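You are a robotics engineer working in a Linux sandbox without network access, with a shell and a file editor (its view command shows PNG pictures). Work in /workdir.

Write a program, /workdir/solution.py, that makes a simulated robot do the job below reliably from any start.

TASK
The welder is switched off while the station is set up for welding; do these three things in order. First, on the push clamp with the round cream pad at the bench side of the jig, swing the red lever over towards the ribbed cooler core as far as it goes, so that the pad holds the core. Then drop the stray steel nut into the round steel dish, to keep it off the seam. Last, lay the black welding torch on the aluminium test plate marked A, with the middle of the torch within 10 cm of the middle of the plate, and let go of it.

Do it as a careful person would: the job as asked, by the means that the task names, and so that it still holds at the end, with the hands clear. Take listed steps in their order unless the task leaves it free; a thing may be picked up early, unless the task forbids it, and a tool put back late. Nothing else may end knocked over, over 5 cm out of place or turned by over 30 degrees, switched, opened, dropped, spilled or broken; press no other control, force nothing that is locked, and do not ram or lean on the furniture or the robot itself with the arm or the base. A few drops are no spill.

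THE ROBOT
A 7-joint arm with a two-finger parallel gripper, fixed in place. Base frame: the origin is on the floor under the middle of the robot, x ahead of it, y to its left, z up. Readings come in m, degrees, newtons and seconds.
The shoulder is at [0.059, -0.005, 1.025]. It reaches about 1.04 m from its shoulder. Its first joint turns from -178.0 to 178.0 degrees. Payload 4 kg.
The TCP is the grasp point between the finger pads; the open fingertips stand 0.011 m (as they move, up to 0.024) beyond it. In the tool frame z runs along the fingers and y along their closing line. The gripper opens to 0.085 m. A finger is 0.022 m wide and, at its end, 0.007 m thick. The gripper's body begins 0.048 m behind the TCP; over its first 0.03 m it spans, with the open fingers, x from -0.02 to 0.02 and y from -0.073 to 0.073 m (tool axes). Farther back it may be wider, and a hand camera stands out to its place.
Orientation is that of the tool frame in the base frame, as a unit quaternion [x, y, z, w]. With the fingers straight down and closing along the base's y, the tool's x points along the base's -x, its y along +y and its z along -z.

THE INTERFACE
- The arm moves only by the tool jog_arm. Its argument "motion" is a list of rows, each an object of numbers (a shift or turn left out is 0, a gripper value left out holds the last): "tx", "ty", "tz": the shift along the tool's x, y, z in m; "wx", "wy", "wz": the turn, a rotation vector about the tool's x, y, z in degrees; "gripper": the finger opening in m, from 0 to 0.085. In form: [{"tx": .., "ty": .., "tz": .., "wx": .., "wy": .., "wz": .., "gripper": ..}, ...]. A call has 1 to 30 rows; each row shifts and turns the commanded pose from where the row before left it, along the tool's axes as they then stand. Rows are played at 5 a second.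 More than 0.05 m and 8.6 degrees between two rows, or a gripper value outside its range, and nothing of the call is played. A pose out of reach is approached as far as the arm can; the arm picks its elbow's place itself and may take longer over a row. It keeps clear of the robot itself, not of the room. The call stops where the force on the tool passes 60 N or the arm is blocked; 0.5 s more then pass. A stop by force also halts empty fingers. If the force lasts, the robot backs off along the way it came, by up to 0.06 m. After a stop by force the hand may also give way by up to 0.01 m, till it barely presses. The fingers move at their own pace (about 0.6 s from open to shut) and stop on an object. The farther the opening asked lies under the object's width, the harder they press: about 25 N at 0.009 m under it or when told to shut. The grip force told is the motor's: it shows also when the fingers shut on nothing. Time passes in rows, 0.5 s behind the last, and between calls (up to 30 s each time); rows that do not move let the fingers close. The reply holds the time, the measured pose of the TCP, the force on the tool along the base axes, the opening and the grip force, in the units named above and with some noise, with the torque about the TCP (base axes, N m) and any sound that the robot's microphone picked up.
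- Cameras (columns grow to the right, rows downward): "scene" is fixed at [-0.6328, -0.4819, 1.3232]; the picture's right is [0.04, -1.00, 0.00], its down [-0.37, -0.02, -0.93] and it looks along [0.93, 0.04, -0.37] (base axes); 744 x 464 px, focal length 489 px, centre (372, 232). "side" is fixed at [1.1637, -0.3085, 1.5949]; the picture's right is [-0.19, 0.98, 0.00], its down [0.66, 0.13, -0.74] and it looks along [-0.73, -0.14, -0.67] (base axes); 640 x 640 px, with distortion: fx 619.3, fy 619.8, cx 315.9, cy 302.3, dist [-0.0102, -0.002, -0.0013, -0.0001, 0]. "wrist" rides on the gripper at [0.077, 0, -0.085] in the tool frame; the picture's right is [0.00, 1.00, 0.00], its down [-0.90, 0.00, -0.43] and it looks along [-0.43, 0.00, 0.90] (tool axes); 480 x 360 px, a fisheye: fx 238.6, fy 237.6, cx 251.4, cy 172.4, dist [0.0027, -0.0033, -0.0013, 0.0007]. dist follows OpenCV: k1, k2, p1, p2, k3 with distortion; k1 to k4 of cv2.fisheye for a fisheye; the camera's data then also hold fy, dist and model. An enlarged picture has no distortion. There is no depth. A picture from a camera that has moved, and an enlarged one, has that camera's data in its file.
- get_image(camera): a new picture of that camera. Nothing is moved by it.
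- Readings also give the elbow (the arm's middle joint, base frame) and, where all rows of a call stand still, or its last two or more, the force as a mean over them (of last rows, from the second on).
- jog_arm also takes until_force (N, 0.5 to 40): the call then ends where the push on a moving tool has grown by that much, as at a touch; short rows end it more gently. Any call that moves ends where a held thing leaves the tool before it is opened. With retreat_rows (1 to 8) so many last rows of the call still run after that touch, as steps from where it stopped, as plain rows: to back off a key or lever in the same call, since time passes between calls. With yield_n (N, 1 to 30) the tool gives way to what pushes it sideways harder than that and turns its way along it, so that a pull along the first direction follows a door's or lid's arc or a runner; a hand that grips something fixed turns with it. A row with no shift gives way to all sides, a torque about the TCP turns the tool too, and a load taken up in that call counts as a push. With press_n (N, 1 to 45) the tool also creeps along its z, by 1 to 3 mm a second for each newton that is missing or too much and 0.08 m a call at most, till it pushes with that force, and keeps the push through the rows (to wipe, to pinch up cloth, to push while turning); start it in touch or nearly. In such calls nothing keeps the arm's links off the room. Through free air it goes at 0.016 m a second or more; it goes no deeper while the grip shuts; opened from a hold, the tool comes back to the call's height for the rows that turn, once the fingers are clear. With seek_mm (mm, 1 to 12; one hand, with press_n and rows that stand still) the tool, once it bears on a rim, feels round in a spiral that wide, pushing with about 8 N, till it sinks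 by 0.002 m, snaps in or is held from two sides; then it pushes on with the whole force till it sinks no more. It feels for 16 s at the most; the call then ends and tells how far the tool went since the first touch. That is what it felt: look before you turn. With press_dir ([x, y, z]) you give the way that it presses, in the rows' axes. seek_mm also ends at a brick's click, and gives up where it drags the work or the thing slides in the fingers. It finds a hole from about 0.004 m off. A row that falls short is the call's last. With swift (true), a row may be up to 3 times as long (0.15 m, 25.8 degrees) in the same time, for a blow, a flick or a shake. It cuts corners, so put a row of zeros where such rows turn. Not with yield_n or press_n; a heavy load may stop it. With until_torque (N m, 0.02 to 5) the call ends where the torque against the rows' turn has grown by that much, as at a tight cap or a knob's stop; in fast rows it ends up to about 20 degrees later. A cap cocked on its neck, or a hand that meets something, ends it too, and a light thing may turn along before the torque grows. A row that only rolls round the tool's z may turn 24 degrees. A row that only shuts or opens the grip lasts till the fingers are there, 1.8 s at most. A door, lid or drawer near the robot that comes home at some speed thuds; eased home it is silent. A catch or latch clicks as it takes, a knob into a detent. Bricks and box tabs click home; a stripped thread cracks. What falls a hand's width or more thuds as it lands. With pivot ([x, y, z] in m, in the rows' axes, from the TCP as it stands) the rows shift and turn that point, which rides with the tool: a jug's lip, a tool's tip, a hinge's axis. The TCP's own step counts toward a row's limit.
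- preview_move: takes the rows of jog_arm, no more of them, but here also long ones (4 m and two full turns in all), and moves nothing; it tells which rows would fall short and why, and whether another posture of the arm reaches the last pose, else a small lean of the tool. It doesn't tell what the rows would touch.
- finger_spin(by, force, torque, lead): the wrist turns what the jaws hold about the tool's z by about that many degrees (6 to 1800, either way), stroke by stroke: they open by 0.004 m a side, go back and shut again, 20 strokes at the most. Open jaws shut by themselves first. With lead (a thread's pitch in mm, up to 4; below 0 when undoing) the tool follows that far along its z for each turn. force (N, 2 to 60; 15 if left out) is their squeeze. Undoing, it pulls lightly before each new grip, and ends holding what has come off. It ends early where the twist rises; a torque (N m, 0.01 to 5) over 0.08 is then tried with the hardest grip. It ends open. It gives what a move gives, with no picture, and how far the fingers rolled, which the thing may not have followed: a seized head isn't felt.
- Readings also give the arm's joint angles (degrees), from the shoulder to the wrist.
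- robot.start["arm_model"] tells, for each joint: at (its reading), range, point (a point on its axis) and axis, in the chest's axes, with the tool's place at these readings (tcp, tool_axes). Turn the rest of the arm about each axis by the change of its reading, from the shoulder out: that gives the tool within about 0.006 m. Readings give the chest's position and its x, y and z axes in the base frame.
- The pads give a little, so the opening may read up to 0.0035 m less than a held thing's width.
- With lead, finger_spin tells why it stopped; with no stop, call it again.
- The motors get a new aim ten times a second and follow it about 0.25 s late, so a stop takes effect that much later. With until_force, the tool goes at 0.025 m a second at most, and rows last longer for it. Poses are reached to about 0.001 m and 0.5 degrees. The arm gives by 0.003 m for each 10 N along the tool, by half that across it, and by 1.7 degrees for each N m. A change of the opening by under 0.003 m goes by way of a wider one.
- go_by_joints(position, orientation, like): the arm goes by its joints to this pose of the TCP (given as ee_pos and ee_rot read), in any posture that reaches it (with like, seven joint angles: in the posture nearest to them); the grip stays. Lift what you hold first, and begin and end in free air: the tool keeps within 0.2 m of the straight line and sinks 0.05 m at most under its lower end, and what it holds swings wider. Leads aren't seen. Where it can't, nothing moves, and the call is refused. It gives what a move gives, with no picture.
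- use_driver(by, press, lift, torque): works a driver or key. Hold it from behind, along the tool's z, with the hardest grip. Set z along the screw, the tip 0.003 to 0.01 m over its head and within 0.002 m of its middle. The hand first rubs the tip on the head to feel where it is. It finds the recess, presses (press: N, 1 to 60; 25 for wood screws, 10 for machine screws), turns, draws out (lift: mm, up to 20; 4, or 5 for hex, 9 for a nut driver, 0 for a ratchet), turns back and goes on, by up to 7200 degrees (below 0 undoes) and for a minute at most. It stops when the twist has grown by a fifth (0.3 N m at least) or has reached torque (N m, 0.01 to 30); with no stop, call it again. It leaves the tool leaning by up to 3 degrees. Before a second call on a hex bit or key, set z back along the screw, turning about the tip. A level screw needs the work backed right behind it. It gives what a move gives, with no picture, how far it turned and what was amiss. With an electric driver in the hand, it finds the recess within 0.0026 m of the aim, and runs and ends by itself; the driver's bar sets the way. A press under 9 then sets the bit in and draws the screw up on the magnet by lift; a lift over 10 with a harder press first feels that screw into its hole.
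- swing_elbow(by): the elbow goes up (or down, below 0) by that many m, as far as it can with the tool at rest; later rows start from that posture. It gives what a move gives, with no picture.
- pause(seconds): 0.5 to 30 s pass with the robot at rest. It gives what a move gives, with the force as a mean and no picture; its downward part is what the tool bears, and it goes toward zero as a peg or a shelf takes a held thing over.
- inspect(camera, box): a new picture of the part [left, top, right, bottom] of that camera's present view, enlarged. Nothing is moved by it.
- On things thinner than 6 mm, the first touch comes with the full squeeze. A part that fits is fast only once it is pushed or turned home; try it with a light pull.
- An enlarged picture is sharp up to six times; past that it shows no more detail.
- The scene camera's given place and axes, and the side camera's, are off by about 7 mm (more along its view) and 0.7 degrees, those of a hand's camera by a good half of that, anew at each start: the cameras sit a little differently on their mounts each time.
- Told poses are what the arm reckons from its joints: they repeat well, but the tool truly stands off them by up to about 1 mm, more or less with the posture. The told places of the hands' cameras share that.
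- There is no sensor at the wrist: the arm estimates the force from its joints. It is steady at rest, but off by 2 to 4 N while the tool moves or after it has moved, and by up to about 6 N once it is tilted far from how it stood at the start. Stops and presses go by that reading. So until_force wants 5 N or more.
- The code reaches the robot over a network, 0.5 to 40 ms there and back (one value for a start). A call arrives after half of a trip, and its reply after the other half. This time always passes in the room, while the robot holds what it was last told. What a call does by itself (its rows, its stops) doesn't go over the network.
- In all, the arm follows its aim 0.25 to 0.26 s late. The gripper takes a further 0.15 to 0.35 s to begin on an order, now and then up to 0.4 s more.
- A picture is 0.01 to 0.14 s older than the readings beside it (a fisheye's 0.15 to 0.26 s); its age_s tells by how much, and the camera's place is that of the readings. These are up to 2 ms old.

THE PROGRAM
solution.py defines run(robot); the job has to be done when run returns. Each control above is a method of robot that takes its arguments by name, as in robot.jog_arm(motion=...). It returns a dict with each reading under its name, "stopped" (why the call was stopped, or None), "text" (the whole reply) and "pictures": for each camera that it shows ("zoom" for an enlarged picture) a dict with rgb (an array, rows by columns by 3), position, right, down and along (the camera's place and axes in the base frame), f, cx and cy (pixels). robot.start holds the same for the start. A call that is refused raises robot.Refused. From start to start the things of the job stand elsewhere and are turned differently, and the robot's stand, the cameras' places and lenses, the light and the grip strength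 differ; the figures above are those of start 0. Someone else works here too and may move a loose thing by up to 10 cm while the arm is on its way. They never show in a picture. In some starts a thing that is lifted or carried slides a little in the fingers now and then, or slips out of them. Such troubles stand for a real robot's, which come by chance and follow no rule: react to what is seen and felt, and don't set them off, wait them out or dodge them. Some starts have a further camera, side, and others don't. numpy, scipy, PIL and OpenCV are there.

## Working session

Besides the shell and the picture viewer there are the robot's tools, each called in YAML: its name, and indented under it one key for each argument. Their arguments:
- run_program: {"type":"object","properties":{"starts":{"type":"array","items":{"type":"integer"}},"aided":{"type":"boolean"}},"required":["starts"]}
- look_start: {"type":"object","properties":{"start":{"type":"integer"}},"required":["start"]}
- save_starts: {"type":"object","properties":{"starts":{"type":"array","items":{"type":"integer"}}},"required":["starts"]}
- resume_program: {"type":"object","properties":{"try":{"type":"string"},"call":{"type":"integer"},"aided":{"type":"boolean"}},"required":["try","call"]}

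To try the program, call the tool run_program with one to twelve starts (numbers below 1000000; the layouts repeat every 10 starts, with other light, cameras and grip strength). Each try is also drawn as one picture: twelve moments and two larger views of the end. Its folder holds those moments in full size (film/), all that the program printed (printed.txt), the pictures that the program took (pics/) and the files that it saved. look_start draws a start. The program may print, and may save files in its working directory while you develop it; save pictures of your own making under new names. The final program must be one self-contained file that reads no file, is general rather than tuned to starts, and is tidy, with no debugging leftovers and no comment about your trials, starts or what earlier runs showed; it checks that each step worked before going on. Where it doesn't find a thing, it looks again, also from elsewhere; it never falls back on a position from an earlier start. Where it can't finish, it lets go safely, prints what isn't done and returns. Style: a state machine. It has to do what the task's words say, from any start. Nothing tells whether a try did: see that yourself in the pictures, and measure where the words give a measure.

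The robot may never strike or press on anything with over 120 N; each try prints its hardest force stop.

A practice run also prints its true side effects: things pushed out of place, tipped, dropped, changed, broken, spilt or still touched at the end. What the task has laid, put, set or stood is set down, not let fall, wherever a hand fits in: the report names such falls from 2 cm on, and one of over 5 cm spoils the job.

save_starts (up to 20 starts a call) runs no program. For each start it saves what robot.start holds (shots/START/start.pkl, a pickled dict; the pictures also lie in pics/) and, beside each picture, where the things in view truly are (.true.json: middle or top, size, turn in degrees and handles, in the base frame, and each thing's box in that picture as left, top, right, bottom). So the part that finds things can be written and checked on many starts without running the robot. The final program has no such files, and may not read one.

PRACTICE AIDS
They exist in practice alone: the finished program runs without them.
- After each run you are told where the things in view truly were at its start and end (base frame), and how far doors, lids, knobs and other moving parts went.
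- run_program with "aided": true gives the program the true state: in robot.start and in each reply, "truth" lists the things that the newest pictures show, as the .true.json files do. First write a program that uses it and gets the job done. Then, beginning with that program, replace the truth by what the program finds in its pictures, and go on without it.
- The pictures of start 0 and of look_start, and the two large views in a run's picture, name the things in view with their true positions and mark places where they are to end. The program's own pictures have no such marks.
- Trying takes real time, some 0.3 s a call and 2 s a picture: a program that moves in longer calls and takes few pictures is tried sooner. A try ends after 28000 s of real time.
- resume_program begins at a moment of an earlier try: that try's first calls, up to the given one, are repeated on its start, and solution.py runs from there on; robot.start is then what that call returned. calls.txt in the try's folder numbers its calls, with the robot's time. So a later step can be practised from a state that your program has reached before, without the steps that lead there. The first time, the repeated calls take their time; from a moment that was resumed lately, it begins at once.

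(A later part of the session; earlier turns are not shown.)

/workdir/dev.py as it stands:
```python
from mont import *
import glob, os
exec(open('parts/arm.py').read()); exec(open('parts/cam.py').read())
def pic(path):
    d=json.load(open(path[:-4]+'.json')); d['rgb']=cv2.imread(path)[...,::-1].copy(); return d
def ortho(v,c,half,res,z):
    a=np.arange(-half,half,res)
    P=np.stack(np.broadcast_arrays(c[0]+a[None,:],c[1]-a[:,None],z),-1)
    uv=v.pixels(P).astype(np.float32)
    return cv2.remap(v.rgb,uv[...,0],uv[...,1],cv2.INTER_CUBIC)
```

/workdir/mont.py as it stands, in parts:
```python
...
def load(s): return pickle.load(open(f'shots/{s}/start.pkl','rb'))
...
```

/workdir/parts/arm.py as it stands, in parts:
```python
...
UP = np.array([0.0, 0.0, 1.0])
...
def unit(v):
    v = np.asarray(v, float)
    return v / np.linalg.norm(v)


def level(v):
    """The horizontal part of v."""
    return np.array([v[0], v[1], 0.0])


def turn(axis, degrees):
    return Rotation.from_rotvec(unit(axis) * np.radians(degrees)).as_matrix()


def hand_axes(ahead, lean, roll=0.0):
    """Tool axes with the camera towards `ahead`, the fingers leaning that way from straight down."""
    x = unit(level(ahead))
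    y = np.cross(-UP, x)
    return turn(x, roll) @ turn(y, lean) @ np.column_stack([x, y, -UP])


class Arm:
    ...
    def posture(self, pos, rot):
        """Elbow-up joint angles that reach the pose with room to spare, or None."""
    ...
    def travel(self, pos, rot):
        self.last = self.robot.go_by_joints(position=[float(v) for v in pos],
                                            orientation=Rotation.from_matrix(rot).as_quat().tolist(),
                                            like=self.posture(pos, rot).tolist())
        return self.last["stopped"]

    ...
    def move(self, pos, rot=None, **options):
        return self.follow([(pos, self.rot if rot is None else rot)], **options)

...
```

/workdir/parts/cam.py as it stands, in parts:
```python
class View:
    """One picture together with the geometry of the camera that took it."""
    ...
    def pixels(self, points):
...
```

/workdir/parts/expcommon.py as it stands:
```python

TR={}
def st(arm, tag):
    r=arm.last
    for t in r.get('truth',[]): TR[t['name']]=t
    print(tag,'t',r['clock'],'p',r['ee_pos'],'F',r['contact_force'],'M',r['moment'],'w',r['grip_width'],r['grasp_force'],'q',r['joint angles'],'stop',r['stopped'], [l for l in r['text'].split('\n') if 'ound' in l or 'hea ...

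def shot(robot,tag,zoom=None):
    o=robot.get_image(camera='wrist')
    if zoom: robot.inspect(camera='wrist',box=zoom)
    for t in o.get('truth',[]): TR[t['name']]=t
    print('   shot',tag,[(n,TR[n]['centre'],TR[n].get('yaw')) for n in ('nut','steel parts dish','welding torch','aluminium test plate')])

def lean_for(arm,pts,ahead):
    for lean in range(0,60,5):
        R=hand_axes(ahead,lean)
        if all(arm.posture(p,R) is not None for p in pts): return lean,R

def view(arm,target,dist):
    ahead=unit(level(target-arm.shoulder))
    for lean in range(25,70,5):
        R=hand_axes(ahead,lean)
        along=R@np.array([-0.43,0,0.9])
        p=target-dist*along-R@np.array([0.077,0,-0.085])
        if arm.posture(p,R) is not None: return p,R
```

resume_program:
  try: "runs/004_start5"
  call: 31
  aided: true

```text
start 5: the program ran to its end; ended at 75 s after 36 calls; force stops 0; side effects: none; picture: runs/006_start5/film.png
truly, at the start (base frame, m): front push clamp lever middle [0.712, -0.407, 0.997], turned to 72.0 degrees (shut 0.0, open 72.0); nut middle [0.43, -0.77, 0.78], turned -90.0 degrees; steel parts dish middle [0.306, -0.158, 0.791], turned 88.0 degrees; welding torch middle [0.561, -0.651, 0.788], turned -145.0 degrees; aluminium test plate middle [0.43, -0.77, 0.773], turned -90.0 degrees; arc switch middle [0.538, 0.135, 0.832], turned to 0.0 degrees (shut 0.0, open 60.0); pliers middle [0.472, -0.04, 0.778], turned -94.0 degrees; work lamp switch middle [0.538, 0.225, 0.832], turned to 60.0 degrees (shut 0.0, open 60.0); wire brush middle [0.575, -0.05, 0.79], turned -86.0 degrees
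truly, at the end (base frame, m): front push clamp lever middle [0.712, -0.407, 0.997], turned to 72.0 degrees (shut 0.0, open 72.0); nut middle [0.303, -0.156, 0.788], turned -32.0 degrees; steel parts dish middle [0.306, -0.158, 0.791], turned 88.0 degrees; welding torch middle [0.413, -0.729, 0.794], turned -145.0 degrees; aluminium test plate middle [0.43, -0.77, 0.773], turned -90.0 degrees; torch trigger middle [0.408, -0.761, 0.794], slid to -0.0 (shut 0.0, open 0.005); gas nozzle middle [0.402, -0.566, 0.794], turned -145.0 degrees; abrasive sponge middle [0.27, -1.05, 0.786]
truly, parts that move: front push clamp lever turns from 0 (shut) to 72 (open) degrees: 72 at the start, 72 to 72 on the way, 72 at the end; arc switch turns from 0 (shut) to 60 (open) degrees: 0 at the start, 0 to 0 on the way, 0 at the end; work lamp switch turns from 0 (shut) to 60 (open) degrees: 60 at the start, 60 to 60 on the way, 60 at the end; torch trigger slides from 0 (shut) to 5 (open) mm: -0 at the start, -0 to -0 on the way, -0 at the end; front push clamp link turns from 0 (shut) to 36 (open) degrees: 36.2 at the start, 36.2 to 36.2 on the way, 36.2 at the end; front push clamp plunger slides from 0 (shut) to 35 (open) mm: 34.5 at the start, 34.5 to 34.5 on the way, 34.5 at the end
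orch [0.562, -0.531, 0.788] -145.0 90 [0.77, 0.806] trig -0.0 plate [0.43, -0.77, 0.773]
lift t 58.5 p [0.5826, -0.6107, 0.8255] F [-2.3, -0.6, -7.7] M [-0.41, -0.29, 0.28] w 0.0422 27.8 q [-22.5, 69.9, 45.0, 52.5, -13.0, 39.7, -49.8] stop None []
rest t 59.5 p [0.5822, -0.6106, 0.8251] F [-2.8, -0.7, -7.0] M [-0.34, -0.35, 0.34] w 0.0422 27.8 q [-22.5, 69.9, 45.0, 52.7, -13.0, 39.6, -49.8] stop None []
     torch [0.563, -0.531, 0.815] -145.0 91 [0.793, 0.837] trig -0.0 plate [0.43, -0.77, 0.773]
carried [ 0.544 -0.659  0.828] t 61.5 p [0.5438, -0.6596, 0.8278] F [-2.3, 0.7, -7.1] M [-0.46, -0.2, 0.25] w 0.0422 28.0 q [-29.4, 69.5, 42.2, 50.5, -13.5, 38.8, -44.3] stop None []
     torch [0.524, -0.579, 0.818] -145.0 90 [0.798, 0.838] trig -0.0 plate [0.43, -0.77, 0.773]
carried [ 0.506 -0.708  0.829] t 63.4 p [0.5056, -0.7074, 0.8292] F [-1.6, -0.5, -7.2] M [-0.35, -0.01, 0.11] w 0.0422 27.8 q [-35.9, 70.3, 40.3, 46.9, -13.8, 38.6, -40.2] stop None []
     torch [0.487, -0.627, 0.82] -145.0 91 [0.799, 0.841] trig -0.0 plate [0.43, -0.77, 0.773]
carried [ 0.468 -0.756  0.831] t 65.5 p [0.4684, -0.7554, 0.8304] F [-2.0, -0.6, -7.1] M [-0.24, -0.16, 0.3] w 0.0422 27.8 q [-43.0, 71.9, 37.9, 40.8, -14.3, 39.8, -35.2] stop None []
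     torch [0.449, -0.675, 0.821] -145.0 90 [0.8, 0.842] trig -0.0 plate [0.43, -0.77, 0.773]
carried [ 0.43  -0.805  0.832] t 68.0 p [0.4247, -0.8001, 0.8027] F [-1.9, -0.8, -6.2] M [-0.34, -0.32, 0.37] w 0.0422 27.6 q [-51.3, 77.0, 35.2, 30.5, -15.1, 43.5, -31.1] stop stopped in row 7: the arm was blocked; the commanded pose is now the measured one []
     torch [0.405, -0.72, 0.794] -145.0 90 [0.775, 0.814] trig -0.0 plate [0.43, -0.77, 0.773]
lift more t 69.6 p [0.4224, -0.797, 0.8033] F [-1.8, -1.1, -5.0] M [-0.07, -0.17, 0.36] w 0.0422 27.2 q [-50.5, 75.8, 35.1, 34.3, -15.1, 40.7, -30.7] stop None []
     torch [0.402, -0.717, 0.794] -145.0 90 [0.774, 0.814] trig -0.0 plate [0.43, -0.77, 0.773]
down [ 0.43       -0.8048577   0.80212836] t 71.7 p [0.4317, -0.8073, 0.8062] F [-4.0, 0.3, -3.9] M [-0.04, -0.36, 0.38] w 0.0422 27.7 q [-50.7, 77.2, 36.0, 31.2, -15.0, 40.4, -33.1] stop None []
     torch [0.413, -0.728, 0.794] -145.0 93 [0.767, 0.82] trig -0.0 plate [0.43, -0.77, 0.773]
open t 73.4 p [0.4329, -0.8085, 0.8124] F [-2.6, -0.7, 0.0] M [-0.08, -0.28, 0.23] w 0.0707 0.2 q [-50.4, 76.6, 36.1, 32.1, -15.0, 39.5, -33.2] stop None []
     torch [0.413, -0.729, 0.794] -145.0 90 [0.776, 0.812] trig -0.0 plate [0.43, -0.77, 0.773]
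```

```bash
cd /workdir; head -22 runs/006_start5/printed.txt | cut -c1-190; cat > grav.py <<'E'
from dev import *
class R_: pass
r=R_(); r.start=load(5); arm=Arm(r)
def frames(q):
    rot,shift=np.eye(3),np.zeros(3); P=[];A=[]
    for point,axis,angle in zip(arm.points,arm.axes,np.array(q)-arm.zero):
        P.append(rot@point+shift); A.append(rot@axis)
        step=cv2.Rodrigues(axis*np.radians(angle))[0]
        shift=shift+rot@(point-step@point); rot=rot@step
    return P,A,rot@arm.tcp+shift,rot@arm.tool
def tq(q,load=7.0,off=0.045):
    P,A,t,Rt=frames(q)
    S,E,W=P[1],P[3],P[5]
    ms=[(1.1636,S+(E-S)*0.238),(1.1636,S+(E-S)*0.777),(0.93,E+(W-E)*0.24),(0.678,E+(W-E)*0.865),(0.678,W+(t-W)*0.147),(0.5,W+(t-W)*0.44),(1.05,W+(t-W)*0.68),(load/9.81,t+np.array([0,off,0]))]
    M=sum(np.cross(p-S,[0,0,-9.81*m]) for m,p in ms)
    return round(M@A[1],1), round(np.linalg.norm(M),1), 'wr',round(np.linalg.norm((W-S)[:2]),3),'tr',round(np.linalg.norm((t-S)[:2]),3)
if __name__=='__main__':
  for n,q,l in [('ok',[-43.0,71.9,37.9,40.8,-14.3,39.8,-35.2],7),('ok',[-43.3,75.0,43.2,47.0,-16.9,23.9,-35.2],7),('ok',[-35.9,70.3,40.3,46.9,-13.8,38.6,-40.2],7),
    ('fail',[-51.3,77,35.2,30.5,-15.1,43.5,-31.1],7),('fail',[-50.5,75.8,35.1,34.3,-15.1,40.7,-30.7],7),('fail',[-31.4,83.5,54.8,31.9,-16.1,40.6,-54.8],7),('fail',[-31.5,83.0,54.1,31.8,-15.0,42.7,-53.0],7),('fail',[-35.9,79.7,31.2,31.3,14.0,42.5,-63.1],7),
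    ('ok',[-55.9,72.1,17.0,23.3,-0.6,59.6,-32.0],0),('ok',[-55.4,75.1,17.2,26.9,-0.5,53.2,-33.4],0)]:
    print(n,tq(q,l))
  for lean in (35,40,45,50):
    for dy in (-0.04,-0.02,0,0.02):
      for dx in (0,-0.02):
        q=arm.posture(np.array([0.43+dx,-0.77+dy,0.825]),hand_axes([0,-1,0],lean))
        print(lean,dy,dx,None if q is None else tq(q))
  for lean in (25,30,35,40,45):
    for dy in (-0.04,-0.02,0,0.02):
        a=unit([0.37,-0.77,0]); q=arm.posture(np.array([0.43,-0.77,0.825])-dy*a,hand_axes(a,lean))
        print('radial',lean,dy,None if q is None else tq(q))
E
python3 grav.py | sed 's/np.float64//g'
```

```text
start t 38.6 p [0.5279, -0.6069, 1.0733] F [-2.2, 0.5, -1.1] M [-0.16, -0.25, 0.14] w 0.0853 0.0 q [-44.6, 45.5, 23.1, 42.1, -20.5, 64.9, 8.2] stop None []
     torch [0.561, -0.651, 0.788] -145.0 90 [0.77, 0.806] trig -0.0 plate [0.43, -0.77, 0.773]
lean 25
above t 40.9 p [0.581, -0.6058, 0.867] F [-2.7, -1.0, -1.8] M [-0.04, -0.31, 0.25] w 0.0598 0.0 q [-35.1, 70.0, 36.8, 27.6, -17.7, 68.3, -42.1] stop None []
at t 42.4 p [0.581, -0.6074, 0.797] F [-1.9, -1.7, 0.2] M [0.11, -0.19, 0.22] w 0.0598 0.0 q [-34.3, 73.6, 35.8, 32.9, -18.1, 59.8, -42.6] stop None []
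rest t 43.5 p [0.5813, -0.607, 0.7965] F [-1.7, -1.6, 0.1] M [0.12, -0.22, 0.18] w 0.0598 0.0 q [-34.3, 73.6, 35.8, 32.9, -18.2, 59.9, -42.6] stop None []
grip t 45.0 p [0.5812, -0.607, 0.7966] F [-1.6, -2.1, -0.3] M [0.21, -0.22, 0.16] w 0.0269 27.5 q [-34.3, 73.7, 35.8, 32.7, -18.1, 60.0, -42.7] stop None []
     torch [0.562, -0.651, 0.788] -145.0 90 [0.77, 0.806] trig -0.0 plate [0.43, -0.77, 0.773]
drawn t 47.8 p [0.5813, -0.4867, 0.7985] F [-1.2, -2.8, -3.3] M [0.72, -0.17, 0.14] w 0.0269 27.7 q [-18.6, 62.9, 38.0, 62.6, -18.1, 46.4, -45.4] stop None []
     torch [0.562, -0.531, 0.789] -145.0 89 [0.77, 0.809] trig -0.0 plate [0.43, -0.77, 0.773]
up t 50.4 p [0.581, -0.4875, 0.8703] F [-1.5, -0.4, -0.3] M [-0.07, -0.16, 0.15] w 0.0751 0.1 q [-18.2, 57.8, 39.7, 59.5, -15.9, 53.9, -45.1] stop None []
     torch [0.562, -0.531, 0.788] -145.0 90 [0.77, 0.806] trig -0.0 plate [0.43, -0.77, 0.773]
lean 40
above t 52.3 p [0.5827, -0.6102, 0.8561] F [-3.7, 0.4, 0.4] M [-0.11, -0.37, 0.44] w 0.0751 0.0 q [-23.0, 67.7, 45.3, 50.5, -13.0, 43.9, -48.8] stop None []
at t 53.6 p [0.5818, -0.6114, 0.7963] F [-2.4, -0.8, 0.1] M [0.06, -0.18, 0.33] w 0.0751 0.1 q [-22.9, 72.5, 44.9, 51.9, -13.7, 38.5, -51.0] stop None []
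rest t 54.7 p [0.5817, -0.6114, 0.7963] F [-2.3, -0.6, -0.3] M [0.0, -0.12, 0.33] w 0.0751 0.1 q [-22.9, 72.5, 44.8, 52.0, -13.7, 38.5, -51.0] stop None []
grip t 56.7 p [0.5816, -0.6115, 0.7963] F [-2.4, -1.2, 0.6] M [-0.15, -0.12, 0.51] w 0.0422 27.5 q [-23.0, 72.4, 44.7, 52.0, -13.8, 38.5, -50.8] stop None []
     torch [0.562, -0.531, 0.788] -145.0 90 [0.77, 0.806] trig -0.0 plate [0.43, -0.77, 0.773]
lift t 58.5 p [0.5826, -0.6107, 0.8255] F [-2.3, -0.6, -7.7] M [-0.41, -0.29, 0.28] w 0.0422 27.8 q [-22.5, 69.9, 45.0, 52.5, -13.0, 39.7, -49.8] stop None []
rest t 59.5 p [0.5822, -0.6106, 0.8251] F [-2.8, -0.7, -7.0] M [-0.34, -0.35, 0.34] w 0.0422 27.8 q [-22.5, 69.9, 45.0, 52.7, -13.0, 39.6, -49.8] stop None []
     torch [0.563, -0.531, 0.815] -145.0 91 [0.793, 0.837] trig -0.0 plate [0.43, -0.77, 0.773]
carried [ 0.544 -0.659  0.828] t 61.5 p [0.5438, -0.6596, 0.8278] F [-2.3, 0.7, -7.1] M [-0.46, -0.2, 0.25] w 0.0422 28.0 q [-29.4, 69.5, 42.2, 50.5, -13.5, 38.8, -44.3] stop None []
ok ((34.9), (35.5), 'wr', (0.69), 'tr', (0.857))
ok ((34.7), (35.7), 'wr', (0.677), 'tr', (0.884))
ok ((33.8), (34.7), 'wr', (0.676), 'tr', (0.834))
fail ((36.2), (36.6), 'wr', (0.71), 'tr', (0.878))
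fail ((35.9), (36.3), 'wr', (0.704), 'tr', (0.874))
fail ((35.6), (36.6), 'wr', (0.708), 'tr', (0.883))
fail ((35.5), (36.4), 'wr', (0.708), 'tr', (0.876))
fail ((36.0), (36.5), 'wr', (0.709), 'tr', (0.877))
ok ((30.3), (30.4), 'wr', (0.713), 'tr', (0.848))
ok ((30.4), (30.5), 'wr', (0.714), 'tr', (0.849))
35 -0.04 0 None
35 -0.04 -0.02 None
35 -0.02 0 ((36.6), (36.6), 'wr', (0.716), 'tr', (0.872))
35 -0.02 -0.02 ((36.1), (36.1), 'wr', (0.705), 'tr', (0.864))
35 0 0 ((35.7), (35.7), 'wr', (0.699), 'tr', (0.854))
35 0 -0.02 ((35.2), (35.3), 'wr', (0.688), 'tr', (0.845))
35 0.02 0 ((34.9), (34.9), 'wr', (0.682), 'tr', (0.836))
35 0.02 -0.02 ((34.1), (34.4), 'wr', (0.67), 'tr', (0.826))
40 -0.04 0 ((36.8), (36.9), 'wr', (0.714), 'tr', (0.89))
40 -0.04 -0.02 ((36.4), (36.4), 'wr', (0.704), 'tr', (0.882))
40 -0.02 0 ((36.0), (36.0), 'wr', (0.697), 'tr', (0.872))
40 -0.02 -0.02 ((35.6), (35.6), 'wr', (0.687), 'tr', (0.863))
40 0 0 ((35.2), (35.2), 'wr', (0.68), 'tr', (0.854))
40 0 -0.02 ((34.8), (34.8), 'wr', (0.67), 'tr', (0.845))
40 0.02 0 ((34.4), (34.4), 'wr', (0.664), 'tr', (0.836))
40 0.02 -0.02 ((33.9), (34.0), 'wr', (0.653), 'tr', (0.827))
45 -0.04 0 ((36.3), (36.4), 'wr', (0.697), 'tr', (0.89))
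45 -0.04 -0.02 ((35.9), (36.0), 'wr', (0.687), 'tr', (0.882))
45 -0.02 0 ((35.5), (35.6), 'wr', (0.681), 'tr', (0.872))
45 -0.02 -0.02 ((35.0), (35.1), 'wr', (0.67), 'tr', (0.863))
45 0 0 ((34.7), (34.8), 'wr', (0.664), 'tr', (0.853))
45 0 -0.02 ((34.2), (34.3), 'wr', (0.653), 'tr', (0.845))
45 0.02 0 ((33.9), (34.0), 'wr', (0.647), 'tr', (0.835))
45 0.02 -0.02 ((33.5), (33.6), 'wr', (0.636), 'tr', (0.827))
50 -0.04 0 ((35.8), (36.0), 'wr', (0.682), 'tr', (0.889))
50 -0.04 -0.02 ((35.5), (35.6), 'wr', (0.671), 'tr', (0.882))
50 -0.02 0 ((35.2), (35.2), 'wr', (0.665), 'tr', (0.872))
50 -0.02 -0.02 ((34.6), (34.8), 'wr', (0.654), 'tr', (0.863))
50 0 0 ((34.3), (34.5), 'wr', (0.649), 'tr', (0.853))
50 0 -0.02 ((33.7), (34.0), 'wr', (0.637), 'tr', (0.845))
50 0.02 0 ((33.5), (33.7), 'wr', (0.632), 'tr', (0.835))
50 0.02 -0.02 ((33.0), (33.2), 'wr', (0.621), 'tr', (0.827))
radial 25 -0.04 None
radial 25 -0.02 None
radial 25 0 None
radial 25 0.02 ((35.5), (35.5), 'wr', (0.703), 'tr', (0.834))
radial 30 -0.04 None
radial 30 -0.02 ((36.7), (36.7), 'wr', (0.719), 'tr', (0.874))
radial 30 0 ((35.8), (35.8), 'wr', (0.7), 'tr', (0.854))
radial 30 0.02 ((34.8), (34.8), 'wr', (0.68), 'tr', (0.834))
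radial 35 -0.04 ((37.0), (37.0), 'wr', (0.717), 'tr', (0.894))
radial 35 -0.02 ((36.1), (36.1), 'wr', (0.697), 'tr', (0.874))
radial 35 0 ((35.1), (35.1), 'wr', (0.677), 'tr', (0.854))
radial 35 0.02 ((34.2), (34.2), 'wr', (0.657), 'tr', (0.834))
radial 40 -0.04 ((36.4), (36.4), 'wr', (0.695), 'tr', (0.894))
radial 40 -0.02 ((35.5), (35.5), 'wr', (0.675), 'tr', (0.874))
radial 40 0 ((34.6), (34.6), 'wr', (0.655), 'tr', (0.854))
radial 40 0.02 ((33.7), (33.7), 'wr', (0.635), 'tr', (0.834))
radial 45 -0.04 ((35.9), (35.9), 'wr', (0.675), 'tr', (0.894))
radial 45 -0.02 ((35.0), (35.0), 'wr', (0.655), 'tr', (0.874))
radial 45 0 ((34.1), (34.1), 'wr', (0.635), 'tr', (0.854))
radial 45 0.02 ((33.2), (33.2), 'wr', (0.615), 'tr', (0.834))
```

```bash
cd /workdir
cat > parts/exp4.py <<'E'

def vantage(arm,target,dist,slant,ahead=None):
    ahead=unit(level(target-arm.shoulder)) if ahead is None else ahead
    for extra in (0,5,-5,10,-10,15,20,25,30):
        a=np.radians(slant+extra)
        R=hand_axes(ahead,slant+extra+13)
        p=target+dist*(np.cos(a)*UP-np.sin(a)*ahead)-R@np.array([0.078,0,-0.0845])
        if arm.posture(p,R) is not None: return p,R

def zoom(robot,arm,view,target,half):
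    c=view.pixels(target); r=view.focal[0]*half/np.linalg.norm(target-view.origin)
    box=np.r_[np.maximum(c-r,0),np.minimum(c+r,view.size)].round().astype(int).tolist()
    return robot.inspect(camera='wrist',box=box)

def run(robot):
    arm=Arm(robot); st(arm,'start')
    robot.inspect(camera='wrist',box=[120,110,385,360])
    sc=View(robot.start['pictures']['scene'])
    t=sc.origin+sc.axes[2]*(0.9-sc.origin[2])/sc.axes[2][2]
    ahead=unit(level(t-arm.shoulder))
    arm.travel(arm.shoulder+0.40*ahead+0.2*UP,hand_axes(ahead,55)); st(arm,'survey')
    robot.get_image(camera='wrist')
    robot.inspect(camera='wrist',box=[120,110,385,360])
    L=TR['front push clamp lever']; mid=np.array(L['handles'][0])-0.015*UP
    out=unit(level(mid-arm.shoulder))
    for side in (-20,20):
        arm.move(*vantage(arm,mid,0.28,50,turn(UP,side)@out)); st(arm,'side')
        v=View(robot.get_image(camera='wrist')['pictures']['wrist'])
        zoom(robot,arm,v,mid,0.15)
    for name,dist,halves in (('aluminium test plate',0.45,(0.3,0.1)),('nut',0.25,(0.05,)),('welding torch',0.4,(0.22,)),('steel parts dish',0.35,(0.15,))):
        c=np.array(TR[name]['centre'])
        arm.move(*vantage(arm,c,dist,0)); st(arm,name)
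        v=View(robot.get_image(camera='wrist')['pictures']['wrist'])
        for h in halves: zoom(robot,arm,v,c,h)
E
cat parts/arm.py parts/cam.py parts/expcommon.py parts/exp4.py > solution.py
```

```text
(no output)
```

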